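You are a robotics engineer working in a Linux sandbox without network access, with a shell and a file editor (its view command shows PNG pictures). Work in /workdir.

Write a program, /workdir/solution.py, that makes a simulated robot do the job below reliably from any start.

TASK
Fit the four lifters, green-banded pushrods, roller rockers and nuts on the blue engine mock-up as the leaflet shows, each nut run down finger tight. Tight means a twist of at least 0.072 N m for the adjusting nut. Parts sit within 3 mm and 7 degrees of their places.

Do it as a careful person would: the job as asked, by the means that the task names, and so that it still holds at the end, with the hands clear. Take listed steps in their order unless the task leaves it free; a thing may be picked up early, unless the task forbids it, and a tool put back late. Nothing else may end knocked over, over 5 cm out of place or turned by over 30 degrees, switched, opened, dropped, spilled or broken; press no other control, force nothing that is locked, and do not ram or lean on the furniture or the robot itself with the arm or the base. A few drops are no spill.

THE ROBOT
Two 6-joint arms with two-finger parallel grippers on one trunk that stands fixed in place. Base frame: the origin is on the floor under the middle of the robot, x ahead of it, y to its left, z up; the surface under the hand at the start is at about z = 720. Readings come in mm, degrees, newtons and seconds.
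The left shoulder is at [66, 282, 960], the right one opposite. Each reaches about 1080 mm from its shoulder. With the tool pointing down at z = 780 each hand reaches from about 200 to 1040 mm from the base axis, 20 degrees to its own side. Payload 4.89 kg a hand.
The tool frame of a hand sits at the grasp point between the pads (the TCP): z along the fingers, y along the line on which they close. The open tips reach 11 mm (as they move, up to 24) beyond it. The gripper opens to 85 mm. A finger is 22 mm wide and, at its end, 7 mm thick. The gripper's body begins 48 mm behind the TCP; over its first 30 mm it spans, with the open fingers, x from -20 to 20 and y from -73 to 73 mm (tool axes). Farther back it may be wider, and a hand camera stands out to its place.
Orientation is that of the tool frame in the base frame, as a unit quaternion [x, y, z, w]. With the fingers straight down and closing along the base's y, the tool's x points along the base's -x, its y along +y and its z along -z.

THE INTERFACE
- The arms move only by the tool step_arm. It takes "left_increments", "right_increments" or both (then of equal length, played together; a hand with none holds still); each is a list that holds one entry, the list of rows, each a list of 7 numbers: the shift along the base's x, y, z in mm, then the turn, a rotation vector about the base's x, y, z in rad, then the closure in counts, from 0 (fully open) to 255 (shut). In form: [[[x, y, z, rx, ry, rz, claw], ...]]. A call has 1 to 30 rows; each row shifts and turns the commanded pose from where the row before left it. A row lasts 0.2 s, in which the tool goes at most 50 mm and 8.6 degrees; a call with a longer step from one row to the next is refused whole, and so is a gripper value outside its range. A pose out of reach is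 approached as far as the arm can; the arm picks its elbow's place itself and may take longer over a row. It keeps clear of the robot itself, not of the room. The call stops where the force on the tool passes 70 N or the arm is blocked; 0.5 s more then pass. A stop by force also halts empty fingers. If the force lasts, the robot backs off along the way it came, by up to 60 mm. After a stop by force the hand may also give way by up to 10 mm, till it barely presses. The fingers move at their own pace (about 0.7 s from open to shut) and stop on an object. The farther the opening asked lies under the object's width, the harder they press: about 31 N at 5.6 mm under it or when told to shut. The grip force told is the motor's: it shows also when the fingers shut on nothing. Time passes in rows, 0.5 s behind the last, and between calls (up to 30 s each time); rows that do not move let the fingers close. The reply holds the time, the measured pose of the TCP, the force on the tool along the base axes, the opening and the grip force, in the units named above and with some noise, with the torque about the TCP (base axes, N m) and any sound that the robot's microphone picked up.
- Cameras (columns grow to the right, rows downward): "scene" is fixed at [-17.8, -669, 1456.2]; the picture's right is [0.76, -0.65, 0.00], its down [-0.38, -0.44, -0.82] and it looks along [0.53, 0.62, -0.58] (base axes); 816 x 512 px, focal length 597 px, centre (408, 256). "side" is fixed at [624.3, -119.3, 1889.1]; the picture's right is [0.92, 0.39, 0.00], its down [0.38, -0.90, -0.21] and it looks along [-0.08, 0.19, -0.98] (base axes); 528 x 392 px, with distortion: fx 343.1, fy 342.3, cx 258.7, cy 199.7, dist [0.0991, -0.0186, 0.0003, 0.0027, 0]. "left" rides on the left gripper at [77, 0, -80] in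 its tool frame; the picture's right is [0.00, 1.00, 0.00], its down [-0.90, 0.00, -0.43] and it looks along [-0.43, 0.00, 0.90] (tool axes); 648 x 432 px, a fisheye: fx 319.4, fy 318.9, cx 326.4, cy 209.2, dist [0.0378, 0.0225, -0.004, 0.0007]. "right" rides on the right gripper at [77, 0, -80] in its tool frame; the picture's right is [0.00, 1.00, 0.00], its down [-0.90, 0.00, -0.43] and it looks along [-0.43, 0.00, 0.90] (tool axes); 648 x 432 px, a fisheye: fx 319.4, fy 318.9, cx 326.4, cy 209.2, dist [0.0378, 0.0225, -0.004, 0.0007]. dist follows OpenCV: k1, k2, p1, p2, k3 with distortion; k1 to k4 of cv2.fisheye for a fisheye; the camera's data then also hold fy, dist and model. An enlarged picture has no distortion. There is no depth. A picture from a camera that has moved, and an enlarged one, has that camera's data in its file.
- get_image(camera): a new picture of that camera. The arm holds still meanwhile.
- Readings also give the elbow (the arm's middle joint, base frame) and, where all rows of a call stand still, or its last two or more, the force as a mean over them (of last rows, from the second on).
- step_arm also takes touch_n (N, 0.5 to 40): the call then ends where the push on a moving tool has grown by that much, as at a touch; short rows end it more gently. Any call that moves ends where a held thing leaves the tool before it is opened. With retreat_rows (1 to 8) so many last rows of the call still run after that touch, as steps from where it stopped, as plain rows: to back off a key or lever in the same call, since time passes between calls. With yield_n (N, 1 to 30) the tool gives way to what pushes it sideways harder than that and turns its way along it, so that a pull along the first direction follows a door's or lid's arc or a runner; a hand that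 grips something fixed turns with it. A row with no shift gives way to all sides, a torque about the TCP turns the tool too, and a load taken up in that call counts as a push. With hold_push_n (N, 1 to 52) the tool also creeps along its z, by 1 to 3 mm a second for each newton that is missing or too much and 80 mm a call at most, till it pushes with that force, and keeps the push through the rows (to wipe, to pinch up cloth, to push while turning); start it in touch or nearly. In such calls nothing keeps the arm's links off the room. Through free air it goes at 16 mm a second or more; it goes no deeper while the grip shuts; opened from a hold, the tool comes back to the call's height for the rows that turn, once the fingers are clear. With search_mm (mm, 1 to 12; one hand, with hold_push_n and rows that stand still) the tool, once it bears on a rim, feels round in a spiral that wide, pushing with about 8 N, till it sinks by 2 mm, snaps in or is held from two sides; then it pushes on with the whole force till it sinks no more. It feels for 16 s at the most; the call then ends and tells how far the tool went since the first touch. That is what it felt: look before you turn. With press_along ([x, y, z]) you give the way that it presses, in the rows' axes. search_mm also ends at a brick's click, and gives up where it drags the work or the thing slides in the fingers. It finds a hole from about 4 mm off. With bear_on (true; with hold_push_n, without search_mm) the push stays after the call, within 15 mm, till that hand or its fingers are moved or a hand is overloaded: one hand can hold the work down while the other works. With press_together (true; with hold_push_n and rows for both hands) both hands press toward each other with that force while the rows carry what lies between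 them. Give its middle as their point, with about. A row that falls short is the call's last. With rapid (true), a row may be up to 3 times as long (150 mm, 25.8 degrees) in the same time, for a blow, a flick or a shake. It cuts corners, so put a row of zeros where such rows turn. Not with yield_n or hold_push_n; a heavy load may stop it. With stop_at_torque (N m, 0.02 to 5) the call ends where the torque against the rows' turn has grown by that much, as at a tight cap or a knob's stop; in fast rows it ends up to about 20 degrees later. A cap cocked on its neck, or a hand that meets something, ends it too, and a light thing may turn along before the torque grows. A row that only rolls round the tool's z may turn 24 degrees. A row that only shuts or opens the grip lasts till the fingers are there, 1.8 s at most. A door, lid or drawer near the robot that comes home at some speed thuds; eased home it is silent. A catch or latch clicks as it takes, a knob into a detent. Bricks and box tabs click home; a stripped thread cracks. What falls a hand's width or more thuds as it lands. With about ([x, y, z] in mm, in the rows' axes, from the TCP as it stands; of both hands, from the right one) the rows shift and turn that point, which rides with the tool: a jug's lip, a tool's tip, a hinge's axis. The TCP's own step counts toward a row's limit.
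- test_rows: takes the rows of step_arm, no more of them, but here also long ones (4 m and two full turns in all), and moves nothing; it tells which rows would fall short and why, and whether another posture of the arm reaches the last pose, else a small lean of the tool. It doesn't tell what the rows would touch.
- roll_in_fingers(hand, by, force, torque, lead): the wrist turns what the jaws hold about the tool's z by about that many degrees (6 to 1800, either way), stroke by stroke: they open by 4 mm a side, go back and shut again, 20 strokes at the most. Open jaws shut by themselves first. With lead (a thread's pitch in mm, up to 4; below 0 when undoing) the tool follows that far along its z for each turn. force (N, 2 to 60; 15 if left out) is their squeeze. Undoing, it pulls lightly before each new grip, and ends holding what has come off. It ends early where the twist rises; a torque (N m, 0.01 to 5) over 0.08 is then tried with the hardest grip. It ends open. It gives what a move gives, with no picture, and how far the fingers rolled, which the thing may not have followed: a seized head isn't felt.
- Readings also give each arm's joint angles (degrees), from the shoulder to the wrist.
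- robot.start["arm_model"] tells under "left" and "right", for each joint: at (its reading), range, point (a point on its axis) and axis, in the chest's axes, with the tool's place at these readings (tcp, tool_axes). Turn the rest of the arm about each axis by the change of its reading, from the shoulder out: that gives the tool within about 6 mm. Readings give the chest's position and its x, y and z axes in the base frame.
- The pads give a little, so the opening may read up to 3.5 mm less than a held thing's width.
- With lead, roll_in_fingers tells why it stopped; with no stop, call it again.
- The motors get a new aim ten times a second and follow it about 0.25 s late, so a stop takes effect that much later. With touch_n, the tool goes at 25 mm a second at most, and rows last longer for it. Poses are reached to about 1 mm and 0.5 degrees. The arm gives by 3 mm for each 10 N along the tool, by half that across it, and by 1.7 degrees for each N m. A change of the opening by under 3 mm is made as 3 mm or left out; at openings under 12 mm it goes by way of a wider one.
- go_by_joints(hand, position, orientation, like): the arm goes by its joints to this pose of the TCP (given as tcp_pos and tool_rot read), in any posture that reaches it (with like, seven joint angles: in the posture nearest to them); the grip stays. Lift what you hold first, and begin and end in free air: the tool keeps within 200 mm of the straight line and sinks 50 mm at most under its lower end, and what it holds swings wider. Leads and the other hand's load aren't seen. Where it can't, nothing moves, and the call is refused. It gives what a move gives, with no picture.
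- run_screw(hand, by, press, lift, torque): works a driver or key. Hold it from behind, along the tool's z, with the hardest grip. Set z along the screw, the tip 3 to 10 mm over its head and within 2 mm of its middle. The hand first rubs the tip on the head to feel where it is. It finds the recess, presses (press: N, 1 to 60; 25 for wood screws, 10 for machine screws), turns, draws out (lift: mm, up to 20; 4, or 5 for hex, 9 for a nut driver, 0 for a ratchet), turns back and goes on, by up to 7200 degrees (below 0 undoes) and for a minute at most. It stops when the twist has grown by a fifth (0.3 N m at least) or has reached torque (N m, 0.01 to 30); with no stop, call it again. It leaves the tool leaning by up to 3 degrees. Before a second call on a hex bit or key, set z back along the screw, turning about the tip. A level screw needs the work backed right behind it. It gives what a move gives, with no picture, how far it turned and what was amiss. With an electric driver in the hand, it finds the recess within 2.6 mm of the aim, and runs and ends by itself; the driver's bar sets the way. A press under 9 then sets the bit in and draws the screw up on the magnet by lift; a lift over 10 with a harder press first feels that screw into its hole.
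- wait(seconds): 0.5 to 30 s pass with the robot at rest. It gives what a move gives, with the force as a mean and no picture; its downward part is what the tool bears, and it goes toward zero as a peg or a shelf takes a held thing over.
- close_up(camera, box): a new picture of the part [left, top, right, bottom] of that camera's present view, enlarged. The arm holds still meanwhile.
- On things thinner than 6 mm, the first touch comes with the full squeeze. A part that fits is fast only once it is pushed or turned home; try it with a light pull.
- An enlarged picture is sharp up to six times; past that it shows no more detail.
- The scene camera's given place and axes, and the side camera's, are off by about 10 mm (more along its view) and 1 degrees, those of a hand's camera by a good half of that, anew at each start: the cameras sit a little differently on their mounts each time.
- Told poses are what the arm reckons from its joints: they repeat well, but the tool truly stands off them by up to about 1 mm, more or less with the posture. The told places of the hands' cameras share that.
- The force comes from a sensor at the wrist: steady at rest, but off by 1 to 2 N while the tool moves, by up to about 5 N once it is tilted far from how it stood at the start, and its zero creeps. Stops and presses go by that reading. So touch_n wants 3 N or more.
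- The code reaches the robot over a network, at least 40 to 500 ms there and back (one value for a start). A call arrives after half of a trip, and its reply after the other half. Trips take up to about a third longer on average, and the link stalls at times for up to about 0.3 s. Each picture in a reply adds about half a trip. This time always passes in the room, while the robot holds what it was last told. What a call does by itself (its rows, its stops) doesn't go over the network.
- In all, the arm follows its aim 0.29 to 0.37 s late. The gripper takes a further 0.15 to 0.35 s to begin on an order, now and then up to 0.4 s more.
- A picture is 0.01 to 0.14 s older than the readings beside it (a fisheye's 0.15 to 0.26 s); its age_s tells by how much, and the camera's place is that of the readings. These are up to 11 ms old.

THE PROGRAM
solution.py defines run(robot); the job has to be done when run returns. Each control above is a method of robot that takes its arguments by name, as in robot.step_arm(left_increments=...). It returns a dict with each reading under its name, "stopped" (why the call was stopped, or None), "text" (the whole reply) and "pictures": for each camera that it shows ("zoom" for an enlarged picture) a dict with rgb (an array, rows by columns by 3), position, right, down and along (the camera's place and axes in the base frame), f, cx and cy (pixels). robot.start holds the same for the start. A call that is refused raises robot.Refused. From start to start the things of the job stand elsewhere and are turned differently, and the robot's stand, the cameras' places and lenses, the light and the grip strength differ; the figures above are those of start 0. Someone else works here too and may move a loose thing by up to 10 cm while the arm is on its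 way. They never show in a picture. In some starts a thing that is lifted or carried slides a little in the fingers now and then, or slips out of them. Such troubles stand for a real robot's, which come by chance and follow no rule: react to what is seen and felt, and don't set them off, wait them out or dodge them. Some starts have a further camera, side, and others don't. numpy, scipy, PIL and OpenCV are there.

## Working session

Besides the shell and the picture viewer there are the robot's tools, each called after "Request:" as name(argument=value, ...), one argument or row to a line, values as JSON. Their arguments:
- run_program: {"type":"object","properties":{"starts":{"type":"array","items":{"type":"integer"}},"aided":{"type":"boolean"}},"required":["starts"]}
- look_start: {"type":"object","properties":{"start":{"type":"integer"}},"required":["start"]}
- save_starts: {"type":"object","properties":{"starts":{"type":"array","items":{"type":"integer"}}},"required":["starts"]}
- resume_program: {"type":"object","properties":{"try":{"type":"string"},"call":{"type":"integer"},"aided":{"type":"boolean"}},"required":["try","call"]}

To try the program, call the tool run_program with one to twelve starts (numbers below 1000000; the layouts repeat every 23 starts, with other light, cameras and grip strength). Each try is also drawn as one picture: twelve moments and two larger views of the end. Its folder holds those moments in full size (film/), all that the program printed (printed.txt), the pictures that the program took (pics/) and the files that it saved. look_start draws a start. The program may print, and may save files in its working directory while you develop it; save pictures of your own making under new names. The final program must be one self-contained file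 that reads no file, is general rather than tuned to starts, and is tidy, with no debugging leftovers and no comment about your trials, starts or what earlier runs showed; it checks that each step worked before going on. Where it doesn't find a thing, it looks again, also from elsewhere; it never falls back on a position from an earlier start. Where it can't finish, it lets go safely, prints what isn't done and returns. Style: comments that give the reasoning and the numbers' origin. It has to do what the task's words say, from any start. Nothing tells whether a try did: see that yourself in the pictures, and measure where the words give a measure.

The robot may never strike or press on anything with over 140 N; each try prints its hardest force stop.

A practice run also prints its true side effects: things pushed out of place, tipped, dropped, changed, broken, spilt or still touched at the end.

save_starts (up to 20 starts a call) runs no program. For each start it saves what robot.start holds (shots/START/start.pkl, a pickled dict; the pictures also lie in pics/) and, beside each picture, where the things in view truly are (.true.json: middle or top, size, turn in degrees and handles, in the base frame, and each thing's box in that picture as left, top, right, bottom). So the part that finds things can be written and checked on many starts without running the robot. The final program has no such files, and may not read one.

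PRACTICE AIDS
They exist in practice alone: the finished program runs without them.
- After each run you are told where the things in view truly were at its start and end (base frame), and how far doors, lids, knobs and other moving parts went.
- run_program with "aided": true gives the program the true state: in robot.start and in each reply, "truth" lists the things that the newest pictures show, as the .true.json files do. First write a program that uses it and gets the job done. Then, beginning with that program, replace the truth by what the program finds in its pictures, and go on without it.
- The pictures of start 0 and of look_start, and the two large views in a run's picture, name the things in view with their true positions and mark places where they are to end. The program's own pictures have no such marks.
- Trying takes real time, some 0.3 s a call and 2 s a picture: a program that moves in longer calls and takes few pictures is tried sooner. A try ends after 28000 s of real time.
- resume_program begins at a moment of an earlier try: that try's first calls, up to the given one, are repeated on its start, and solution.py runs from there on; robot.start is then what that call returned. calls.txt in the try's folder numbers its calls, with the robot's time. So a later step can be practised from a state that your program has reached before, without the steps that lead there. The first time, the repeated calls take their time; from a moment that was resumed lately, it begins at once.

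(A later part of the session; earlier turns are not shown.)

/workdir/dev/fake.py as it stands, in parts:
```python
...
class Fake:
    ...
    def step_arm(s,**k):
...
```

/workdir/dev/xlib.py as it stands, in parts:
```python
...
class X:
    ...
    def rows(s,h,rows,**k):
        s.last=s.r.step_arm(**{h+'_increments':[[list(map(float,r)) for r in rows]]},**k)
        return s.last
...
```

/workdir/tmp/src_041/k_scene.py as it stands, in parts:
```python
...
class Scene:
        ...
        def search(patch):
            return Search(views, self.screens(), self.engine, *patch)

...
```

```bash
cd /workdir && cat > tmp/x7.py <<'E'
import glob,re,collections
C=collections.Counter();rows=[]
for f in sorted(glob.glob('runs/*/log.txt')):
    cur=None;L=open(f).read().split('\n')
    for i,l in enumerate(L):
        if ' choose ' in l: cur=l
        if ' in_hand ' in l and cur:
            kind=cur.split()[4];m=re.search(r'lean \d+>(\d+)',cur)
            nxt=L[i+1];s=re.search(r'short ([-\d.]+),([-\d.]+),([-\d.]+)',nxt)
            caught=bool(s and float(s[3])>6)
            C[kind,caught]+=1
            if kind=='nut': rows.append((f[5:17],re.search(r'grip (\S+)',cur)[1],m[1],l.split('in_hand')[1],caught))
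            if caught: print(f[5:17],kind,re.search(r'grip (\S+)',cur)[1],m[0],'|',l.split('in_hand')[1],'|',s[0],'|',' // '.join(x[8:70] for x in L[i+2:i+4]))
print(C)
import numpy as np
e=[(int(r[2]),np.array(list(map(float,re.search(r'err (\S+)',r[3])[1].split(','))))) for r in rows if 'err' in r[3]]
for lo,hi in((0,40),(40,60),(60,80),(80,100)):
    a=np.array([np.hypot(*x[:2]) for t,x in e if lo<=t<hi]);print(lo,hi,sum(lo<=int(r[2])<hi for r in rows),len(a),a.round(1).tolist() if len(a) else '')
E
python tmp/x7.py
```

```text
021_start0/l st 17,0,27,-0,-135,-0 lean 47>45 |  0.89 slid -0.3,1.2,-0.2 0.5 [err 0.1,-0.4,0.1 tilt 0/2] | short -2.0,-1.8,24.7 |  extra the right tool went since the first touch:[1.3, -0.6, - // seat lifter -76.0 0.85 -52.9,-76.6,71.6,-0.7,0.9,-0.0  [err 0.
021_start0/l st -16,0,9,-156,0,-90 lean 15>60 |  0.65 slid -0.2,1.1,-0.1 0.3 [err 0.1,0.0,-0.8 tilt 1/1] | short -2.1,-2.0,43.4 | 1  extra the left tool went since the first touch:[0.2, -2.7,  // 4 in_hand 0.53 slid 0.0,0.0,-0.7 0.4 [err -0.5,-0.4,-1.0 tilt 
021_start0/l st -16,0,9,-156,0,-90 lean 15>60 |  0.53 slid 0.0,0.0,-0.7 0.4 [err -0.5,-0.4,-1.0 tilt 1/1] | short -2.4,0.1,41.8 | 4  extra the left tool went since the first touch:[-9.6, 2.5,  // 4  stop l  stopped in row 5 (left hand): it sank and  short -9
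021_start0/l st -16,0,9,-156,0,-90 lean 15>60 |  0.61 slid 4.1,0.0,-3.2 0.4 [err 0.0,-0.3,0.5 tilt 3/4] | short -2.5,0.3,42.0 | 7  extra the left tool went since the first touch:[-1.2, -0.7, // 7 TROUBLE the rocker did not go down into its place
021_start0/l st -16,0,9,0,120,0 lean 15>60 |  0.66 slid 4.3,0.4,-1.9 3.6 [err -3.1,0.8,-3.4 tilt 3/0] | short -0.9,0.2,27.5 | 4  extra the right tool went since the first touch:[-1.9, -0.1 // 4  stop r  stopped in row 5 (right hand): it sank and short -2
021_start0/l st -9,0,16,-174,0,-47 lean 15>30 |  0.74 slid -1.1,1.1,-0.5 0.3 [err 0.2,-0.1,-0.0 tilt 0/0] | short 0.4,-1.2,27.6 | 4  extra the right tool went since the first touch:[-0.7, -0.5 // 4  stop r  stopped in row 5 (right hand): it sank and short -1
021_start0/l st -9,0,16,-174,0,-47 lean 15>30 |  0.80 slid -0.7,0.9,-0.3 0.3 [err -0.3,0.2,0.1 tilt 0/1] | short 0.7,-0.9,9.2 | 0  extra the right tool went since the first touch:[0.2, 0.1,  // 3 seat rocker -76.0 0.60 0.6,-75.5,255.7,0.6,-2.1,-0.3  [err 0
021_start0/l st 20,0,24,-0,-135,-0 lean 46>45 |  0.75 slid -0.4,-2.2,-0.2 0.7 [err -1.1,0.4,0.9 tilt 0/1] | short 4.4,-0.2,11.0 | 0  extra the right tool went since the first touch:[-0.9, 0.3, // 3 seat nut 76.0 0.61 0.3,76.1,287.3,1.4,-1.9,-1.2  [err 0.2,0.
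021_start1/l st -10,0,34,0,150,0 lean 30>30 |  0.86 slid -0.4,0.6,-0.2 0.2 [err 0.7,0.0,-0.5 tilt 0/0] | short 0.3,-0.4,24.0 |  extra the left tool went since the first touch:[-0.7, 0.7, 0. //  stop l  stopped in row 5 (left hand): it sank and  short -0.7
021_start1/l st -16,0,9,0,120,0 lean 15>60 |  0.71 slid 0.4,-1.0,-0.7 0.1 [err 0.5,0.4,-0.7 tilt 0/0] | short -0.3,-1.2,27.7 | 7  extra the right tool went since the first touch:[-0.9, -0.3 // 7  stop r  stopped in row 5 (right hand): it sank and short -1
021_start1/l st -9,0,16,0,150,0 lean 15>30 |  0.68 slid 0.0,0.4,0.0 0.3 [err 0.9,0.1,-0.2 tilt 0/1] | short 0.2,0.9,27.9 | 9  extra the right tool went since the first touch:[-1.0, 0.1, // 2 seat rocker -76.0 0.63 -0.2,-74.9,254.8,4.6,-1.9,0.4  [err 1
021_start1/l st 21,0,21,-0,-125,-0 lean 35>55 |  0.53 slid -0.2,3.1,-0.1 0.3 [err 0.4,-0.6,0.6 tilt 0/1] | short -3.0,0.5,10.7 | 9  extra the right tool went since the first touch:[0.0, 0.4,  // 9  stop r  stopped in row 5 (right hand): it sank and short -0
021_start1/l st 20,0,20,-0,-115,-0 lean 41>65 |  0.74 slid 0.2,0.5,0.1 0.2 [err 0.2,0.4,-0.0 tilt 0/1] | short -0.3,0.9,10.6 | 5  extra the right tool went since the first touch:[0.6, 0.3,  // 8 seat nut -34.0 0.69 0.3,-34.0,286.8,-1.0,-1.2,31.2  [err 1.5
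021_start1/l st -21,0,21,0,125,0 lean 36>55 |  0.64 slid -0.1,0.6,-0.0 0.1 [err 0.5,-0.1,-0.2 tilt 0/2] | short 0.2,0.1,11.4 | 4  extra the right tool went since the first touch:[-13.5, -3. // 4  stop r  stopped in row 5 (right hand): the held th short -1
021_start12/ st -9,0,16,-174,0,-47 lean 15>30 |  0.21 slid 0.0,-1.2,0.0 0.4 [err -13.0,0.1,15.1 tilt 0/1] | short 2.5,-0.5,41.1 | 5  extra the right tool went since the first touch:[7.8, 1.9,  // 5  stop r  stopped in row 5 (right hand): it sank and short 7.
021_start12/ st -13,0,13,0,135,0 lean 1>45 |  0.55 slid 0.2,-0.1,0.1 0.2 [err 0.7,-0.2,-0.4 tilt 0/1] | short -1.9,1.4,44.1 | 4  extra the right tool went since the first touch:[0.6, -2.6, // 4  stop r  stopped in row 5 (right hand): it sank and short 1.
021_start12/ st -13,0,13,0,135,0 lean 1>45 |  0.65 slid 0.1,0.0,-0.1 1.3 [err 0.6,-0.1,-0.4 tilt 2/1] | short -0.9,0.3,43.9 | 7  extra the right tool went since the first touch:[-0.4, -2.0 // 7  stop r  stopped in row 5 (right hand): it sank and short -0
021_start12/ st -13,0,13,0,135,0 lean 1>45 |  0.67 slid -0.3,0.0,0.5 0.5 [err 0.9,0.1,-0.4 tilt 0/0] | short -1.1,0.1,43.4 | 0  extra the right tool went since the first touch:[-1.3, 3.4, // 0  stop r  stopped in row 5 (right hand): it sank and short -0
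021_start12/ st -16,0,9,-156,0,-90 lean 15>60 |  0.70 slid -0.1,-0.7,-0.1 0.2 [err -0.3,-0.1,-0.2 tilt 0/0] | short -1.9,1.3,43.8 | 3  extra the right tool went since the first touch:[-7.0, -1.6 // 6 in_hand 0.70 slid -1.8,0.0,0.8 2.0 [err 0.2,0.2,-0.8 tilt 3/
021_start12/ st -16,0,9,-156,0,-90 lean 15>60 |  0.70 slid -1.8,0.0,0.8 2.0 [err 0.2,0.2,-0.8 tilt 3/2] | short -2.4,-0.2,41.8 | 6  extra the right tool went since the first touch:[-2.2, -5.9 // 6  stop r  stopped in row 5 (right hand): it sank and short -2
021_start12/ st -16,0,9,-156,0,-90 lean 15>60 |  0.71 slid 2.9,0.0,-2.3 1.7 [err 0.3,-0.0,0.3 tilt 5/4] | short -1.4,0.8,42.7 | 9  extra the right tool went since the first touch:[-3.7, 6.1, // 9 TROUBLE the rocker did not go down into its place
021_start12/ st -17,0,5,0,105,0 lean 29>75 |  0.63 slid 0.8,-0.4,0.5 1.1 [err 0.3,-0.4,-0.5 tilt 1/1] | short -5.8,1.0,43.1 | 6  extra the left tool went since the first touch:[-0.1, -2.0, // 6  stop l  stopped in row 5 (left hand): it sank and  short -0
021_start12/ st -17,0,5,0,105,0 lean 29>75 |  0.62 slid 0.3,0.0,-0.3 0.3 [err 0.4,-0.3,-1.0 tilt 3/4] | short -2.2,0.8,43.1 | 9  extra the left tool went since the first touch:[1.0, -2.5,  // 9  stop l  stopped in row 5 (left hand): it sank and  short 1.
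021_start12/ st -17,0,5,0,105,0 lean 29>75 |  0.62 slid -0.7,0.0,0.4 0.1 [err 1.1,-0.2,0.2 tilt 1/2] | short -3.3,0.1,41.8 | 2  extra the left tool went since the first touch:[-0.2, -1.9, // 2  stop l  stopped in row 5 (left hand): it sank and  short -0
021_start2/l st -12,0,32,0,142,0 lean 38>38 |  0.81 slid -0.7,-0.1,0.5 0.6 [err 1.2,-1.2,1.1 tilt 0/0] | short -0.5,0.0,17.2 |  extra the left tool went since the first touch:[-0.2, -0.9, - // seat lifter -76.0 0.67 -52.5,-76.1,72.1,2.0,-1.1,30.0  [err 0.
021_start2/l st -9,0,16,-174,0,-47 lean 16>30 |  0.80 slid -0.7,0.3,-0.3 0.2 [err -0.6,-0.0,-0.5 tilt 0/1] | short -1.7,-0.6,26.4 | 1  extra the right tool went since the first touch:[-0.2, 0.2, // 1  stop r  stopped in row 5 (right hand): it sank and short -0
021_start2/l st -19,0,11,0,120,0 lean 15>60 |  0.64 slid 0.7,1.1,-0.9 1.3 [err -0.1,-0.1,-0.2 tilt 1/0] | short -1.1,0.5,26.8 | 9  extra the right tool went since the first touch:[-0.3, -0.4 // 9  stop r  stopped in row 5 (right hand): it sank and short -0
021_start2/l st -9,0,16,-174,0,-47 lean 15>30 |  0.77 slid 0.1,0.6,0.1 0.4 [err -0.5,-1.1,0.2 tilt 0/0] | short -1.2,-0.2,26.6 | 5  extra the left tool went since the first touch:[-0.8, -0.9, // 5  stop l  stopped in row 5 (left hand): it sank and  short -0
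021_start4/l st -17,0,27,0,135,0 lean 45>45 |  0.66 slid -0.5,0.5,-0.2 0.3 [err 1.1,0.4,-0.2 tilt 0/1] | short 1.5,0.5,11.4 |   extra the right tool went since the first touch:[0.9, -1.7,  //  seat lifter -76.0 0.76 -53.4,-75.4,71.9,0.8,-0.4,-0.0  [err -
021_start4/l st -9,0,16,0,150,0 lean 15>30 |  0.55 slid 0.1,-0.9,0.0 0.2 [err 0.4,0.5,-0.5 tilt 0/0] | short 1.2,-1.1,18.2 | 7  extra the right tool went since the first touch:[0.9, -0.3, // 7  stop r  stopped in row 5 (right hand): it sank and short 0.
021_start4/l st -16,0,9,0,120,0 lean 14>60 |  0.72 slid 2.2,0.2,-2.7 5.5 [err -3.6,0.4,-0.7 tilt 6/0] | short 1.7,0.0,30.7 | 9  extra the right tool went since the first touch:[-4.2, -0.4 // 9  stop r  stopped in row 5 (right hand): it sank and short -4
021_start4/l st -16,0,16,-166,0,-69 lean 0>45 |  0.79 slid 0.0,0.6,0.0 0.6 [err 0.5,0.8,0.5 tilt 0/0] | short 0.2,0.1,28.7 | 5  extra the left tool went since the first touch:[-0.6, -0.5, // 5  stop l  stopped in row 5 (left hand): it sank and  short -0
021_start6/l st -9,0,16,-174,0,-47 lean 15>30 |  0.70 slid -0.2,-0.9,-0.1 0.3 [err 0.3,-0.8,-0.5 tilt 0/1] | short -3.4,-0.8,43.5 | 3  extra the right tool went since the first touch:[0.2, -3.6, // 3  stop r  stopped in row 5 (right hand): it sank and short 1.
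021_start6/l st -9,0,16,-174,0,-47 lean 15>30 |  0.72 slid 0.5,0.0,-0.4 0.1 [err 0.8,-0.1,-0.3 tilt 1/0] | short -0.4,-0.4,44.2 | 6  extra the right tool went since the first touch:[0.6, -3.0, // 6  stop r  stopped in row 5 (right hand): it sank and short 0.
021_start6/l st -9,0,16,-174,0,-47 lean 15>30 |  0.66 slid 0.8,0.0,-0.5 0.4 [err 0.9,-0.8,0.9 tilt 1/1] | short -1.5,-0.5,44.8 | 9  extra the right tool went since the first touch:[0.7, -3.8, // 9  stop r  stopped in row 5 (right hand): it sank and short 1.
021_start6/l st -9,0,16,0,150,0 lean 14>30 |  0.53 slid 0.4,0.6,0.2 0.4 [err 1.0,-0.9,-1.0 tilt 0/1] | short -1.1,-0.3,43.0 | 2  extra the right tool went since the first touch:[1.1, -3.7, // 2  stop r  stopped in row 5 (right hand): it sank and short 1.
021_start6/l st -9,0,16,0,150,0 lean 14>30 |  0.60 slid -0.2,0.0,-1.1 0.7 [err 0.5,-0.7,0.3 tilt 0/0] | short -1.2,0.8,44.1 | 5  extra the right tool went since the first touch:[0.9, -3.0, // 5  stop r  stopped in row 5 (right hand): it sank and short 1.
021_start6/l st -9,0,16,0,150,0 lean 14>30 |  0.61 slid 0.9,0.0,0.5 0.2 [err -0.4,-1.2,-0.4 tilt 1/0] | short -1.1,0.0,43.4 | 8  extra the right tool went since the first touch:[0.6, 4.1,  // 8  stop r  stopped in row 5 (right hand): it sank and short 0.
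021_start6/l st -16,0,9,0,120,0 lean 15>60 |  0.69 slid 0.4,0.2,-0.6 0.6 [err 0.2,-0.5,-0.4 tilt 1/0] | short -0.4,0.3,26.8 | 5  extra the right tool went since the first touch:[-0.8, -0.1 // 5  stop r  stopped in row 5 (right hand): it sank and short -0
021_start6/l st 0,0,22,0,180,0 lean 45>0 |  0.62 slid 0.7,0.2,0.3 0.7 [err -0.3,-0.3,-0.3 tilt 0/1] | short 2.1,0.9,44.2 | 1  extra the left tool went since the first touch:[0.4, 3.6, - // 1  stop l  stopped in row 5 (left hand): it sank and  short 0.
021_start6/l st 0,0,22,0,180,0 lean 45>0 |  0.58 slid -1.1,0.0,0.6 0.0 [err 0.2,-0.1,-0.5 tilt 1/1] | short -0.3,-0.4,43.2 | 4  extra the left tool went since the first touch:[0.4, -3.7,  // 4  stop l  stopped in row 5 (left hand): it sank and  short 0.
021_start6/l st 0,0,22,0,180,0 lean 45>0 |  0.64 slid 0.1,0.0,0.1 0.5 [err -0.1,0.4,-1.2 tilt 1/1] | short -0.2,-0.7,43.3 | 7  extra the left tool went since the first touch:[1.1, 4.0, - // 7  stop l  stopped in row 5 (left hand): it sank and  short 1.
021_start6/l st -19,0,11,0,120,0 lean 14>60 |  0.64 slid -0.1,-0.9,0.0 1.2 [err -0.0,-0.2,-0.4 tilt 1/1] | short -2.2,-0.7,42.4 | 2  extra the right tool went since the first touch:[0.2, 3.0,  // 2  stop r  stopped in row 5 (right hand): it sank and short 0.
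021_start6/l st -19,0,11,0,120,0 lean 14>60 |  0.57 slid 1.0,0.0,-0.3 0.9 [err -0.2,-0.3,-1.3 tilt 1/2] | short -0.5,0.5,42.6 | 5  extra the right tool went since the first touch:[0.8, -2.8, // 5  stop r  stopped in row 5 (right hand): it sank and short 1.
021_start6/l st -19,0,11,0,120,0 lean 14>60 |  0.62 slid -0.8,0.0,0.0 0.5 [err 0.3,-0.8,-0.1 tilt 1/1] | short -3.1,0.7,42.9 | 8  extra the right tool went since the first touch:[0.4, 3.4,  // 8  stop r  stopped in row 5 (right hand): it sank and short 0.
021_start6/l st 0,0,22,180,-0,0 lean 44>0 |  0.60 slid 0.1,-0.7,0.0 0.2 [err -0.6,-0.1,-0.7 tilt 0/1] | short 3.5,1.8,44.1 | 1  extra the left tool went since the first touch:[0.7, -3.0,  // 1  stop l  stopped in row 5 (left hand): it sank and  short 0.
021_start6/l st 0,0,22,180,-0,0 lean 44>0 |  0.65 slid 0.4,0.0,-0.2 1.0 [err 0.5,0.4,-0.2 tilt 1/1] | short -1.1,0.2,44.1 | 4  extra the left tool went since the first touch:[0.7, -3.8,  // 4  stop l  stopped in row 5 (left hand): it sank and  short 1.
021_start6/l st 0,0,22,180,-0,0 lean 44>0 |  0.64 slid -0.1,0.0,0.1 0.2 [err -0.3,0.4,-0.1 tilt 1/1] | short -0.9,-0.3,43.8 | 7  extra the left tool went since the first touch:[0.2, -3.6,  // 7  stop l  stopped in row 5 (left hand): it sank and  short 0.
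021_start7/l st -10,0,34,0,150,0 lean 30>30 |  0.57 slid -0.4,-2.2,-0.2 0.1 [err 1.5,-0.8,0.0 tilt 0/2] | short -1.9,0.9,25.8 |  extra the left tool went since the first touch:[0.8, -0.1, -0 //  stop l  stopped in row 5 (left hand): it sank and  short 0.9,
021_start8/l st -10,0,34,0,150,0 lean 30>30 |  0.83 slid -0.5,-0.8,-0.2 0.0 [err 0.6,-2.0,0.3 tilt 0/1] | short -0.5,-0.8,18.2 |  extra the left tool went since the first touch:[0.0, -0.7, 0. //  stop l  stopped in row 5 (left hand): it sank and  short 0.3,
021_start8/l st -10,0,34,0,150,0 lean 30>30 |  0.74 slid -0.0,-1.3,-0.0 0.3 [err -0.4,-1.6,-0.1 tilt 0/1] | short 0.3,-1.6,10.1 |  extra the left tool went since the first touch:[0.5, -0.4, -0 //  stop l  stopped in row 5 (left hand): it sank and  short 0.5,
021_start8/l st -10,0,34,0,150,0 lean 30>30 |  0.80 slid -0.8,-0.4,-0.4 0.3 [err 0.7,-0.9,-0.9 tilt 0/0] | short -0.5,-0.1,24.2 |   extra the left tool went since the first touch:[0.6, 0.8, -0 //  seat lifter -76.0 0.75 -52.4,-76.8,72.4,-1.1,-1.4,45.0  [err 
021_start8/l st -9,0,16,-174,0,-47 lean 16>30 |  0.77 slid 0.3,0.1,0.1 0.3 [err 0.9,-0.2,0.1 tilt 0/1] | short -0.6,-0.1,27.3 | 5  extra the right tool went since the first touch:[-0.7, -0.4 // 5  stop r  stopped in row 5 (right hand): it sank and short -0
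021_start8/l st 20,0,24,-0,-135,-0 lean 46>45 |  0.77 slid -0.0,0.2,-0.0 0.1 [err 0.4,-0.3,0.7 tilt 0/2] | short 0.5,-0.1,10.6 | 9  extra the right tool went since the first touch:[-1.3, 0.2, // 2 seat nut 76.0 0.67 -0.5,76.6,286.6,2.7,-0.5,2.1  [err -0.1,0
026_start26/ lifter -10,0,34,0,150,0 lean 30>30 |  0.72 slid -0.1,-0.2,-0.0 0.3 [err 0.9,-0.0,-0.6 tilt 0/1] | short 0.8,1.1,8.0 | seat lifter 76.0 3 0.0 0.74 1.7,-0.5,0.7,-1.4,-2.5,15.0 // measure lifter True 3 0.86 -106,163,25 [err 0.0,0.4,-1.1 tilt 
026_start26/ lifter -10,0,34,0,150,0 lean 30>30 |  0.66 slid -0.7,-1.4,-0.4 0.1 [err -0.8,-0.6,0.2 tilt 0/3] | short 0.8,2.0,25.8 | seat lifter -76.0 3 0.0 0.78 0.4,0.4,0.7,-0.3,-0.7,30.0 // measure pushrod True 3 0.88 110,303,89 [err 0.2,0.1,-0.6 tilt 
026_start26/ rocker -9,0,16,-174,0,-47 lean 15>30 |  0.77 slid 3.4,-0.6,10.8 0.4 [err 0.1,-0.4,0.5 tilt 0/0] | short -0.3,-0.3,26.4 | 1 seat rocker 34.0 3 0.0 0.48 0.9,0.1,0.6,0.0,0.5,-0.1 // 1 TROUBLE no more rockers are to be seen
026_start26/ rocker -9,0,16,-174,0,-47 lean 4>30 |  0.72 slid 1.2,1.4,0.6 0.4 [err -0.1,-0.4,2.1 tilt 1/4] | short 1.6,0.3,7.3 | 5  extra the right tool went since the first touch:[-0.2, -0.9 // 5  stop r  stopped in row 12 (right hand): it sank an short -0
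026_start28/ lifter -10,0,34,0,150,0 lean 30>30 |  0.80 slid -0.4,0.1,-0.2 0.2 [err 1.1,-0.2,1.0 tilt 0/0] | short 1.0,0.5,24.7 | seat lifter 76.0 3 0.0 0.77 0.3,-0.3,1.2,-1.5,-0.9,45.0 // measure lifter True 3 0.88 -110,138,25 [err 0.2,-0.0,-0.5 tilt
< truncated lines 60-80 >
...0.67 slid -0.8,0.5,-0.4 0.3 [err -0.7,-0.7,0.9 tilt 0/1] | short -0.3,-0.1,11.5 | 3 seat nut 76.0 3 0.0 0.62 0.2,-0.2,0.6,0.1,1.0,-14.2 // 3  roll (1040.0, False)  z 1036.4
026_start43/ nut 19,0,14,-0,-90,-0 lean 1>90 |  0.73 slid 0.1,-0.5,0.1 0.2 [err -0.0,-0.9,-0.0 tilt 0/1] | short -0.7,0.1,11.7 | 6 seat nut -76.0 3 0.0 0.61 -0.7,-1.3,0.3,-3.2,1.9,25.0 // 6  roll (1060.0, False)  z 1036.5
028_start63/ lifter -10,0,34,0,150,0 lean 30>30 |  0.81 slid -0.1,0.6,-0.0 0.0 [err 0.3,-0.7,0.4 tilt 1/1] | short 1.2,1.1,24.1 | seat lifter 76.0 3 0.0 0.76 0.5,-0.7,0.2,-1.1,-0.4,45.0 // measure lifter True 3 0.89 198,334,25 [err -0.1,-0.3,-0.8 tilt
028_start63/ lifter -10,0,34,0,150,0 lean 30>30 |  0.74 slid -0.2,-0.2,-0.1 0.1 [err 0.5,-0.4,-0.6 tilt 0/0] | short 1.4,-1.2,24.6 | seat lifter 34.0 3 0.0 0.71 0.5,0.4,0.4,0.6,-0.1,-0.0 // measure lifter True 3 0.89 -60,166,25 [err -0.3,-0.5,-1.1 tilt
028_start63/ lifter -12,0,32,0,142,0 lean 38>38 |  0.57 slid -0.3,-1.0,-0.2 0.4 [err -0.3,-0.7,-0.5 tilt 0/1] | short -0.6,0.0,24.1 | seat lifter -76.0 3 0.0 0.73 0.5,-0.6,0.4,-1.1,-0.9,0.0 // measure pushrod True 3 0.91 107,288,90 [err 0.2,-0.4,-0.1 tilt
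028_start63/ rocker -9,0,16,0,150,0 lean 15>30 |  0.53 slid 0.0,0.3,0.0 0.2 [err -0.0,0.3,-0.7 tilt 0/0] | short 0.1,-0.3,27.8 | 7 seat rocker -76.0 3 0.0 0.49 0.6,0.1,1.1,-0.0,-1.7,0.7 // 0 measure nut True 3 0.94 35,-277,19 [err -0.3,0.1,-2.2 tilt 9
029_start55/ rocker -9,0,16,-174,0,-47 lean 15>30 |  0.75 slid -0.2,0.3,-0.1 0.3 [err 0.2,-1.5,-1.0 tilt 0/0] | short 0.4,0.7,25.9 | 1 seat rocker 34.0 3 0.0 0.45 -0.0,-0.1,1.0,-0.4,-0.4,0.4 // 4 measure rocker True 3 0.85 205,3,19 [err -0.8,-0.6,1.0 tilt 
029_start55/ rocker -9,0,16,-174,0,-47 lean 15>30 |  0.78 slid 0.1,-0.3,0.0 0.3 [err 0.1,-1.1,0.4 tilt 0/0] | short -0.1,1.5,10.9 | 4 seat rocker -76.0 3 0.0 0.50 -0.4,0.0,0.6,0.2,0.2,-1.9 // 7 measure nut True 3 0.91 -142,-84,9 [err 0.1,-1.4,0.2 tilt 91
029_start55/ nut 20,0,24,-0,-135,-0 lean 46>45 |  0.77 slid -0.2,0.1,-0.1 0.5 [err -0.3,-0.7,0.3 tilt 0/1] | short -0.1,-0.9,9.6 | 4 seat nut 76.0 3 0.0 0.73 -0.1,0.4,0.7,-0.1,-0.8,13.8 // 4  roll (1050.0, False)  z 1034.7
029_start55/ nut -19,0,14,0,90,0 lean 1>90 |  0.63 slid -0.7,-0.8,-0.3 0.4 [err 1.7,0.0,1.2 tilt 1/1] | short 0.2,0.5,10.9 | 7 seat nut 34.0 3 0.0 0.64 -2.0,-0.7,0.9,-0.9,6.9,64.7 // 7  roll (1060.0, False)  z 1035.6
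029_start55/ nut 20,0,24,-0,-135,-0 lean 45>45 |  0.77 slid -0.3,0.2,-0.1 0.0 [err -0.4,-0.9,-0.2 tilt 0/1] | short -0.6,0.7,9.4 | 9 SURPRISE nut -34.0 3 None 0.54 0.4,-1.9,-7.4,-7.6,-1.4,2.1 // 3 seat nut -34.0 4 7.0 0.81 -0.6,0.4,-7.3,0.8,1.2,63.0
029_start56/ lifter -10,0,34,0,150,0 lean 30>30 |  0.82 slid -0.1,0.6,-0.0 0.1 [err 0.9,-0.6,0.1 tilt 0/1] | short -0.3,0.6,23.2 | seat lifter 76.0 3 0.0 0.76 1.2,0.0,0.1,-0.3,-2.7,-0.0 // measure lifter True 3 0.84 153,289,25 [err 0.9,-0.4,-0.6 tilt 
029_start56/ lifter -10,0,34,0,150,0 lean 30>30 |  0.75 slid -0.9,-0.1,-0.4 0.1 [err 2.2,0.6,-0.7 tilt 0/0] | short -0.2,0.2,24.7 | 6  extra the right tool went since the first touch:[0.4, 0.7,  // 6  stop r  stopped in row 12 (right hand): it sank an short 0.
029_start56/ rocker -11,0,19,0,150,0 lean 15>30 |  0.63 slid -0.3,-0.8,-0.1 0.4 [err 1.5,-0.0,0.4 tilt 0/0] | short 2.0,-1.4,28.2 | 9 seat rocker 34.0 3 0.0 0.55 0.6,-0.2,1.3,-0.0,-3.2,0.3 // 2 measure rocker True 3 0.89 188,-175,20 [err -1.2,-1.3,-0.3 t
029_start56/ rocker -9,0,16,0,150,0 lean 16>30 |  0.49 slid 0.1,-0.8,0.0 0.2 [err 0.3,-0.1,0.1 tilt 0/1] | short 0.1,-0.7,27.4 | 7 seat rocker -76.0 3 0.0 0.60 0.4,-0.7,1.7,-0.0,-2.1,0.8 // 0 measure nut True 3 0.96 -151,-4,9 [err -0.2,-1.1,-0.2 tilt 9
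029_start56/ nut 21,0,21,-0,-125,-0 lean 35>55 |  0.72 slid -0.8,0.3,-0.4 0.1 [err -0.8,-0.2,-0.2 tilt 0/1] | short 0.6,-0.8,10.5 | 3 seat nut -34.0 3 0.0 0.59 0.1,-1.1,1.3,-4.5,-1.9,-1.1 // 3  roll (1050.0, False)  z 1036.0
029_start57/ lifter -10,0,34,0,150,0 lean 30>30 |  0.72 slid 0.8,0.0,0.4 0.2 [err 1.7,1.7,-0.3 tilt 0/0] | short 1.9,0.8,24.6 |  extra the right tool went since the first touch:[1.0, 0.2, -0 //  stop r  stopped in row 12 (right hand): it sank an short 1.6,
029_start57/ rocker -9,0,16,-174,0,-47 lean 15>30 |  0.73 slid -0.9,-0.4,-0.4 0.2 [err 0.3,0.6,-0.9 tilt 0/0] | short 0.3,1.3,26.3 | 9 seat rocker 76.0 3 0.0 0.50 0.9,-0.8,3.2,0.0,-0.1,-0.3 // 2 measure rocker True 3 0.85 -94,-384,19 [err 1.0,0.4,-0.4 til
029_start57/ nut -19,0,14,0,90,0 lean 1>90 |  0.64 slid -0.4,0.8,-0.2 0.6 [err 0.1,0.6,0.1 tilt 0/1] | short 0.5,0.2,10.8 | 4 seat nut 76.0 3 0.0 0.62 -0.4,-0.3,0.0,0.9,1.7,32.3 // 4  roll (1060.0, False)  z 1035.1
029_start59/ lifter -10,0,34,0,150,0 lean 30>30 |  0.76 slid -0.2,0.3,-0.1 0.3 [err 0.8,-0.3,0.6 tilt 0/1] | short -2.3,-1.4,25.6 |  extra the left tool went since the first touch:[0.8, -1.3, -1 //  stop l  stopped in row 12 (left hand): it sank and short 0.9,
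029_start59/ lifter 18,0,25,-0,-120,-0 lean 30>60 |  0.85 slid -1.0,-0.9,-0.5 0.2 [err -0.3,-0.2,1.2 tilt 0/1] | short -1.1,0.6,26.7 |  extra the right tool went since the first touch:[1.0, -2.3, - // seat lifter -34.0 3 0.0 0.86 0.6,-0.5,0.9,-0.3,-0.6,-0.0
029_start59/ lifter -14,0,31,0,135,0 lean 46>45 |  0.62 slid -0.4,0.3,-0.2 0.6 [err 0.5,-0.6,0.1 tilt 0/1] | short 0.3,-1.0,25.1 |   extra the right tool went since the first touch:[-0.2, -1.6, // 0 seat lifter -76.0 3 0.0 0.75 -0.0,-0.9,1.2,-1.1,0.8,15.0
029_start59/ rocker -9,0,16,0,150,0 lean 15>30 |  0.50 slid 0.7,0.3,0.3 0.2 [err 1.3,-0.6,-0.8 tilt 0/1] | short 0.1,0.4,26.2 | 1  extra the right tool went since the first touch:[0.0, -1.5, // 4 seat rocker 76.0 3 0.0 0.60 0.3,-0.4,1.3,-0.0,0.2,1.5
029_start59/ rocker 0,0,18,180,-0,0 lean 46>0 |  0.64 slid -0.6,-0.1,-0.3 0.4 [err 0.5,0.2,0.2 tilt 0/1] | short 0.9,-0.9,9.0 | 4 seat rocker -34.0 3 0.0 0.43 0.4,-0.5,1.2,-0.0,0.5,-0.7 // 7 measure rocker True 3 0.77 -22,-160,23 [err 0.7,0.2,1.1 tilt
029_start59/ rocker -16,0,16,0,135,0 lean 19>45 |  0.61 slid -2.1,0.0,-0.9 1.3 [err 0.7,0.1,0.4 tilt 1/1] | short 0.8,-0.8,7.9 | 6 seat rocker 34.0 3 0.0 0.58 0.3,0.7,2.2,0.0,-2.0,0.2 // 9 measure rocker False 3 0.42 58,-165,20 [err -5.5,-0.6,0.6 ti
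029_start59/ rocker -9,0,16,-174,0,-47 lean 15>30 |  0.81 slid -0.2,-0.4,-0.1 0.2 [err 0.5,0.4,-0.0 tilt 0/1] | short 1.0,-1.1,22.1 | 4  extra the right tool went since the first touch:[0.4, -1.2, // 7 seat rocker -76.0 3 0.0 0.56 0.6,-0.1,0.9,-0.0,-1.6,2.9
029_start59/ nut 20,0,20,-0,-115,-0 lean 25>65 |  0.59 slid -0.1,1.2,-0.0 0.1 [err 0.4,0.2,-0.2 tilt 0/1] | short -0.5,-0.2,9.9 | 7 seat nut 76.0 3 0.0 0.53 0.4,-0.3,1.2,-1.1,-0.4,29.4 // 7  roll (1060.0, False)  z 1034.4
029_start59/ nut 20,0,24,-0,-135,-0 lean 46>45 |  0.67 slid -0.2,0.5,-0.1 0.4 [err -0.3,-1.4,0.5 tilt 0/2] | short -0.4,-0.8,10.5 | 0 seat nut 34.0 3 0.0 0.67 1.1,0.2,0.9,1.9,-3.5,16.3 // 0  roll (1060.0, False)  z 1035.9
029_start59/ nut 21,0,19,-0,-102,-0 lean 12>78 |  0.71 slid -0.3,0.9,-0.1 0.2 [err 1.0,-0.6,-1.2 tilt 0/1] | short -0.4,0.1,9.9 | 0  extra the right tool went since the first touch:[-0.3, -1.0 // 3 seat nut -34.0 3 0.0 0.73 0.2,-1.2,0.7,-3.3,-0.5,-11.8
029_start60/ lifter -10,0,34,0,150,0 lean 30>30 |  0.85 slid 0.0,-0.2,0.0 0.2 [err 0.8,-0.2,-0.2 tilt 0/0] | short 0.7,0.3,23.9 | seat lifter -34.0 3 0.0 0.81 1.0,-0.1,0.7,-0.9,-1.6,30.0 // measure lifter True 3 0.87 -34,168,25 [err -0.0,-0.6,-0.7 tilt
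029_start61/ lifter -10,0,34,0,150,0 lean 30>30 |  0.72 slid -0.5,0.4,-0.2 0.5 [err 2.0,0.2,-0.1 tilt 0/1] | short -1.0,0.5,24.8 |  seat lifter 76.0 3 0.0 0.57 -0.2,-0.3,0.8,-1.0,1.8,29.9 //  measure lifter True 3 0.89 -76,344,25 [err 0.5,-0.0,-0.7 tilt
029_start61/ lifter -10,0,34,0,150,0 lean 29>30 |  0.82 slid -1.0,-0.1,-0.5 0.2 [err 0.4,0.2,1.3 tilt 0/0] | short -1.2,0.4,26.4 | 9 seat lifter -34.0 3 0.0 0.70 -0.6,0.4,1.0,-0.2,0.2,15.0 // 2 measure lifter True 3 0.81 161,205,25 [err 1.4,1.0,-0.4 tilt
029_start61/ lifter 18,0,25,-0,-120,-0 lean 59>60 |  0.93 slid 0.4,0.7,0.2 0.5 [err 0.3,-0.1,1.9 tilt 1/0] | short 0.1,-0.4,27.0 | 6  extra the left tool went since the first touch:[-0.7, 1.1,  // 6  stop l  stopped in row 12 (left hand): it sank and short -0
029_start61/ rocker -16,0,9,0,120,0 lean 15>60 |  0.73 slid 1.7,0.1,-0.1 0.7 [err 0.5,0.4,-1.0 tilt 1/0] | short -1.3,0.1,26.5 | 0 seat rocker -34.0 3 0.0 0.58 0.8,-0.1,0.5,-0.0,-0.0,-0.2 // 3 measure rocker True 3 0.88 -109,-447,14 [err -0.3,-0.4,-0.0 
029_start61/ rocker -9,0,16,-174,0,-47 lean 15>30 |  0.69 slid 2.6,-0.0,14.8 0.3 [err 0.1,0.1,-1.2 tilt 0/1] | short 0.2,-0.4,26.3 | 8 seat rocker 34.0 3 0.0 0.59 0.4,-0.1,0.8,0.0,0.5,0.4 // 1 measure rocker True 3 0.92 204,-342,14 [err 1.1,0.0,0.1 tilt
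029_start62/ rocker -16,0,9,-156,0,-90 lean 15>60 |  0.70 slid -0.0,0.1,-0.0 0.0 [err -0.4,-0.2,-0.9 tilt 0/1] | short 2.3,0.7,26.4 | 5 seat rocker -34.0 3 0.0 0.65 0.7,0.2,0.6,-0.0,-0.3,-0.4 // 8 measure rocker True 3 0.90 196,-259,14 [err -0.4,0.7,0.2 til
029_start62/ rocker -9,0,16,-174,0,-47 lean 15>30 |  0.80 slid -0.4,-0.3,-0.2 0.4 [err -0.5,0.3,-0.6 tilt 1/1] | short 0.4,0.7,27.5 | 3 seat rocker 34.0 3 0.0 0.50 0.7,0.1,0.4,0.0,-0.5,0.3 // 6 measure rocker True 3 0.89 158,-59,19 [err -1.3,1.4,-0.5 til
029_start64/ lifter -20,0,22,0,105,0 lean 15>75 |  0.81 slid -0.2,-0.1,-0.1 0.2 [err 0.3,-0.0,1.0 tilt 0/1] | short -0.3,-0.1,24.6 | SURPRISE lifter 76.0 3 None 0.42 0.7,0.6,1.2,3.6,-5.3,45.0 // seat lifter 76.0 4 0.0 0.90 -0.0,0.2,0.9,0.4,-0.4,45.0
029_start64/ rocker -9,0,16,-174,0,-47 lean 14>30 |  0.71 slid -0.2,-0.2,-0.1 0.1 [err 0.2,-0.1,-0.9 tilt 0/1] | short 0.1,-0.3,26.3 | 5 seat rocker 76.0 3 0.0 0.55 0.9,-0.7,2.5,0.0,-3.4,-0.8 // 8 measure rocker True 3 0.76 169,-229,19 [err 0.5,0.5,-0.3 til
029_start64/ rocker -9,0,16,-174,0,-47 lean 15>30 |  0.77 slid -0.3,0.2,-0.2 0.2 [err -0.3,-0.2,-0.1 tilt 0/0] | short 0.0,-0.2,27.1 | 3 seat rocker -76.0 3 0.0 0.56 0.4,-0.3,0.3,-0.0,0.6,-0.2 // 6 measure nut True 3 0.91 66,-334,19 [err 0.3,-0.6,-2.1 tilt 9
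029_start64/ nut -21,0,21,0,125,0 lean 36>55 |  0.69 slid 0.2,0.6,0.1 0.2 [err 1.9,1.5,-0.1 tilt 0/3] | short -0.4,0.4,10.3 | 9 seat nut -34.0 3 0.0 0.56 -0.7,0.2,0.6,1.4,1.6,15.2 // 9  roll (1040.0, False)  z 1036.2
033_start117 lifter 12,0,32,-0,-142,-0 lean 38>38 |  0.76 slid -0.2,-0.0,-0.1 0.1 [err -0.2,-0.0,9.8 tilt 0/1] | short 0.9,0.5,9.0 |   extra the left tool went since the first touch:[-2.1, 0.1, - //  seat lifter 76.0 3 0.0 0.74 0.5,0.5,1.3,-0.3,-0.5,45.0
033_start117 lifter 12,0,32,-0,-142,-0 lean 38>38 |  0.99 slid -0.5,-0.5,-0.2 0.3 [err -0.4,0.3,-0.5 tilt 0/1] | short -0.2,-0.4,24.9 |  seat lifter 34.0 3 0.0 0.78 0.7,0.1,0.9,0.1,-0.8,0.0 //  measure lifter True 3 0.85 -139,128,11 [err -0.5,-0.1,-0.9 ti
033_start121 lifter -14,0,31,0,135,0 lean 45>45 |  0.59 slid 0.4,0.1,0.2 0.3 [err -0.6,0.2,0.9 tilt 0/2] | short 0.0,-0.5,26.8 |  extra the left tool went since the first touch:[-1.0, 0.1, -0 // seat lifter -34.0 3 0.0 0.71 0.5,-0.1,0.7,-0.3,-1.5,30.0
033_start121 rocker -9,0,16,-174,0,-47 lean 15>30 |  0.85 slid -0.6,0.5,-0.3 0.1 [err -0.0,0.2,0.5 tilt 0/0] | short 0.1,0.1,27.4 | 3  extra the right tool went since the first touch:[-0.9, -0.4 // 3  stop r  stopped in row 12 (right hand): it sank an short -0
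033_start121 nut 20,0,20,-0,-115,-0 lean 25>65 |  0.70 slid -0.6,0.0,-0.3 0.3 [err -0.3,-0.3,-1.8 tilt 0/1] | short 0.0,0.0,9.4 | 7 seat nut -34.0 3 0.0 0.65 -0.2,0.7,1.0,1.2,-0.6,46.0 // 7  roll (1050.0, False)  z 1033.3
033_start233 lifter -10,0,34,0,150,0 lean 30>30 |  0.66 slid -0.3,0.5,-0.1 0.2 [err 1.4,1.1,-0.7 tilt 0/0] | short 0.5,0.2,23.8 | seat lifter -76.0 3 0.0 0.74 0.3,-0.0,0.7,-0.2,-0.5,0.0 // measure pushrod True 3 0.94 110,303,89 [err 0.5,0.3,-0.4 tilt 
033_start233 rocker -9,0,16,-174,0,-47 lean 3>30 |  0.81 slid -0.8,-0.4,-0.4 0.3 [err 0.3,0.2,-0.6 tilt 0/1] | short -0.4,0.6,27.1 | 7 seat rocker 76.0 3 0.0 0.46 1.0,-0.4,1.9,0.0,-3.1,-0.9 // 0 measure rocker True 3 0.82 163,-138,19 [err -0.0,1.1,-1.3 ti
033_start233 rocker -9,0,16,-174,0,-47 lean 15>30 |  0.80 slid -0.1,-0.3,-0.0 0.2 [err -0.4,0.3,-0.7 tilt 0/0] | short 0.1,-0.1,27.0 | 3 seat rocker 34.0 3 0.0 0.48 0.7,-0.2,0.3,-0.0,-1.6,-0.5 // 6 measure rocker True 3 0.88 180,-43,19 [err 0.0,0.6,-1.0 tilt
033_start237 lifter -10,0,34,0,150,0 lean 30>30 |  0.82 slid -0.4,0.4,-0.2 0.0 [err 0.3,1.3,-1.5 tilt 0/1] | short 0.4,0.3,25.5 | 9  extra the right tool went since the first touch:[0.8, 0.9,  // 9  stop r  stopped in row 12 (right hand): it sank an short 0.
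033_start237 rocker -9,0,16,0,150,0 lean 15>30 |  0.60 slid 0.2,0.8,0.1 0.4 [err 0.6,1.0,-1.2 tilt 0/0] | short 0.6,-0.7,19.1 | 8  extra the right tool went since the first touch:[0.5, -0.5, // 1 seat rocker -76.0 3 0.0 0.52 -0.1,-1.1,0.8,0.0,-0.5,0.4
033_start237 nut 19,0,14,-0,-90,-0 lean 0>90 |  0.66 slid -0.6,-0.2,-0.3 0.4 [err -1.6,2.3,-1.9 tilt 0/0] | short -0.2,0.3,9.3 | 1  extra the right tool went since the first touch:[-0.3, 1.0, // 1  stop r  stopped in row 12 (right hand): it sank an short -0
033_start237 nut -20,0,24,0,135,0 lean 45>45 |  0.72 slid 0.5,0.1,0.2 0.3 [err 1.0,1.5,-0.8 tilt 0/1] | short 0.7,0.1,10.4 | 2 seat nut 34.0 3 0.0 0.67 0.3,-0.0,0.2,1.1,-0.7,15.7 // 2  roll (1060.0, False)  z 1035.5
033_start238 lifter -10,0,34,0,150,0 lean 30>30 |  0.72 slid 0.9,0.5,2.3 1.1 [err 0.3,0.7,-0.3 tilt 1/1] | short 0.3,-0.0,24.4 | seat lifter -34.0 3 0.0 0.72 0.6,-0.1,0.9,-0.6,-1.5,30.0 // measure lifter False 3 0.75 157,227,26 [err 0.4,-2.3,-0.3 tilt
033_start238 lifter -10,0,34,0,150,0 lean 30>30 |  0.83 slid -0.4,0.0,-0.2 0.4 [err -0.1,-1.2,-0.5 tilt 0/0] | short 0.3,0.1,24.2 | 4  extra the left tool went since the first touch:[-0.6, 0.4,  // 4  stop l  stopped in row 12 (left hand): it sank and short 0.
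033_start238 rocker -11,0,19,0,150,0 lean 4>30 |  0.47 slid 0.6,-0.8,0.3 0.1 [err -0.6,0.1,0.1 tilt 0/4] | short 0.2,0.0,29.1 | 1 seat rocker 76.0 3 0.0 0.54 1.1,0.4,0.4,-0.0,-0.5,0.1 // 4 measure rocker True 3 0.91 -39,-172,20 [err -0.7,-0.0,-1.1 t
033_start238 rocker -9,0,16,-174,0,-47 lean 15>30 |  0.78 slid -0.0,0.1,-0.0 0.2 [err 0.2,0.1,-0.6 tilt 0/1] | short -0.4,0.3,27.0 | 1 seat rocker -76.0 3 0.0 0.50 0.6,-0.3,1.2,-0.0,-1.2,-0.9 // 4 measure nut True 3 0.89 -156,2,9 [err 0.2,-1.3,-0.3 tilt 91/
033_start238 nut 20,0,24,-0,-135,-0 lean 46>45 |  0.76 slid -0.3,-0.2,-0.2 0.2 [err -0.2,-1.1,-0.3 tilt 0/1] | short -0.5,0.2,11.2 | 1 seat nut 76.0 3 0.0 0.68 0.0,0.9,0.6,0.3,-1.0,60.3 // 1  roll (1050.0, False)  z 1036.1
Counter({('st', False): 93, ('pushrod', False): 80, ('st', True): 54, ('nut', False): 50, ('lifter', False): 46, ('rocker', False): 41, ('lifter', True): 35, ('rocker', True): 30, ('nut', True): 18})
0 40 0 0 
40 60 49 49 [0.7, 0.5, 0.3, 0.8, 1.1, 0.7, 0.6, 1.3, 1.0, 0.5, 1.1, 0.3, 0.6, 0.3, 0.8, 1.0, 0.4, 0.4, 0.8, 0.3, 0.9, 1.2, 0.4, 1.4, 0.5, 0.5, 1.1, 0.6, 1.0, 0.1, 0.3, 0.4, 1.2, 0.8, 0.6, 0.6, 2.4, 0.7, 0.7, 0.4, 0.8, 0.9, 0.3, 0.5, 1.8, 1.5, 1.1, 0.8, 0.3]
60 80 12 12 [0.8, 0.6, 0.9, 0.8, 1.5, 0.4, 1.2, 0.8, 0.2, 0.4, 0.3, 1.0]
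80 100 7 7 [0.7, 0.9, 1.7, 0.6, 0.5, 0.7, 2.8]
```

```bash
cd /workdir && cat > solution.py <<'E'
def run(robot):
    def show(r):
        print(r["stopped"] and r["stopped"][:70], *[r["left_" + k] for k in ("tcp_pos", "ft_force", "finger_gap", "gripper_force")],
              [(t["centre"], t.get("tilt")) for t in r.get("truth", []) if "nut" in t["name"] and abs(t["centre"][1] - 44) < 20])
    show(robot.start)
    print(robot.start["left_tool_rot"])
    show(robot.step_arm(left_increments=[[[0, 0, 2.5, 0, 0, 0, 255]] * 2 + [[0, 0, 0, 0, 0, 0, 255]] * 3]))
    show(robot.step_arm(left_increments=[[[0, 0, -2.5, 0, 0, 0, 255]] * 6], touch_n=4))
    for force in (3, 4.5, 6, 8):
        show(robot.step_arm(left_increments=[[[0, 0, 0, 0, 0, 0, 255]] * 12], hold_push_n=force, press_along=[0, 0, -1]))
E
```

```text
(no output)
```

Request:
resume_program(
  try="042_start701",
  call=847,
  aided=true,
)

```text
start 701: the program ran to its end; ended at 2865 s after 6 calls; force stops 0; side effects: vt nut3 is still touched; picture: runs/044_start701/film.png
truly, at the start (base frame, mm): solid lifter middle [670.0, 397.0, 745.0], turned 129.0 degrees; green-banded pushrod middle [546.0, 439.0, 809.0], turned -89.0 degrees; roller rocker middle [423.0, -264.0, 739.0], turned 97.0 degrees; solid lifter middle [458.0, 281.0, 745.0], turned 51.0 degrees; green-banded pushrod middle [547.0, 343.0, 809.0], turned -89.0 degrees; roller rocker middle [634.0, -254.0, 739.0], turned 120.0 degrees; solid lifter middle [376.0, 181.0, 745.0], turned 178.0 degrees; green-banded pushrod middle [611.0, 440.0, 809.0], turned -89.0 degrees; roller rocker middle [732.0, 87.0, 739.0], turned -150.0 degrees; solid lifter middle [715.0, 201.0, 745.0], turned 76.0 degrees; green-banded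 pushrod middle [611.0, 392.0, 809.0], turned -89.0 degrees; roller rocker middle [709.0, -88.0, 739.0], turned 99.0 degrees; adjusting nut middle [379.0, 118.0, 728.0], turned 64.0 degrees; adjusting nut middle [425.0, -33.0, 728.0], turned -91.0 degrees; adjusting nut middle [464.0, -36.0, 738.0], turned -153.0 degrees; adjusting nut middle [396.0, -114.0, 737.0], turned -117.0 degrees
truly, at the end (base frame, mm): solid lifter middle [465.0, 86.0, 791.0], turned -98.0 degrees; green-banded pushrod middle [480.0, 154.0, 894.0], turned -105.0 degrees; roller rocker middle [520.0, 154.0, 981.0], turned -180.0 degrees; solid lifter middle [465.0, 154.0, 791.0], turned 166.0 degrees; green-banded pushrod middle [480.0, 86.0, 894.0], turned -120.0 degrees; roller rocker middle [520.0, 196.0, 981.0], turned 178.0 degrees; solid lifter middle [465.0, 196.0, 791.0], turned 101.0 degrees; green-banded pushrod middle [480.0, 196.0, 894.0], turned -119.0 degrees; roller rocker middle [520.0, 43.0, 981.0], turned -179.0 degrees; solid lifter middle [465.0, 44.0, 791.0], turned 124.0 degrees; green-banded pushrod middle [480.0, 44.0, 894.0], turned -105.0 degrees; roller rocker middle [520.0, 86.0, 981.0], turned 178.0 degrees; adjusting nut middle [518.0, 196.0, 999.0], turned 83.0 degrees; adjusting nut middle [425.0, -33.0, 728.0], turned -91.0 degrees; adjusting nut middle [464.0, -36.0, 738.0], turned -153.0 degrees; adjusting nut middle [529.0, 38.0, 1008.0], turned 50.0 degrees
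stopped in row 3 (left hand): the force on the tool changed by as much [497.0, 49.8, 1029.4] [-2.8, 2.7, 1.4] 16.3 20.8 [([520.0, 43.0, 1016.0], 1)]
[0.091, 0.702, -0.092, 0.701]
None [497.1, 49.7, 1034.3] [-3.1, 3.1, 0.7] 16.3 20.9 [([520.0, 43.0, 1021.0], 1)]
stopped in row 5 (left hand): the force on the tool changed by as much [496.5, 50.2, 1028.5] [-2.7, 2.8, 1.0] 0.0 15.3 [([529.0, 39.0, 1008.0], 37)]
None [497.2, 49.7, 1025.6] [-2.7, 2.5, 1.3] 0.0 15.9 [([529.0, 39.0, 1008.0], 37)]
None [497.1, 49.7, 1020.6] [-2.8, 2.8, 1.6] 0.0 15.6 [([529.0, 39.0, 1008.0], 37)]
None [496.5, 50.1, 1015.6] [-4.9, 2.6, 4.9] 0.0 15.8 [([529.0, 38.0, 1008.0], 37)]
None [496.3, 50.0, 1015.1] [-6.5, 4.8, 6.2] 0.0 10.9 [([529.0, 38.0, 1008.0], 37)]
```

```bash
cd /workdir && cp keep/solution_041.py solution.py
```

```text
(no output)
```

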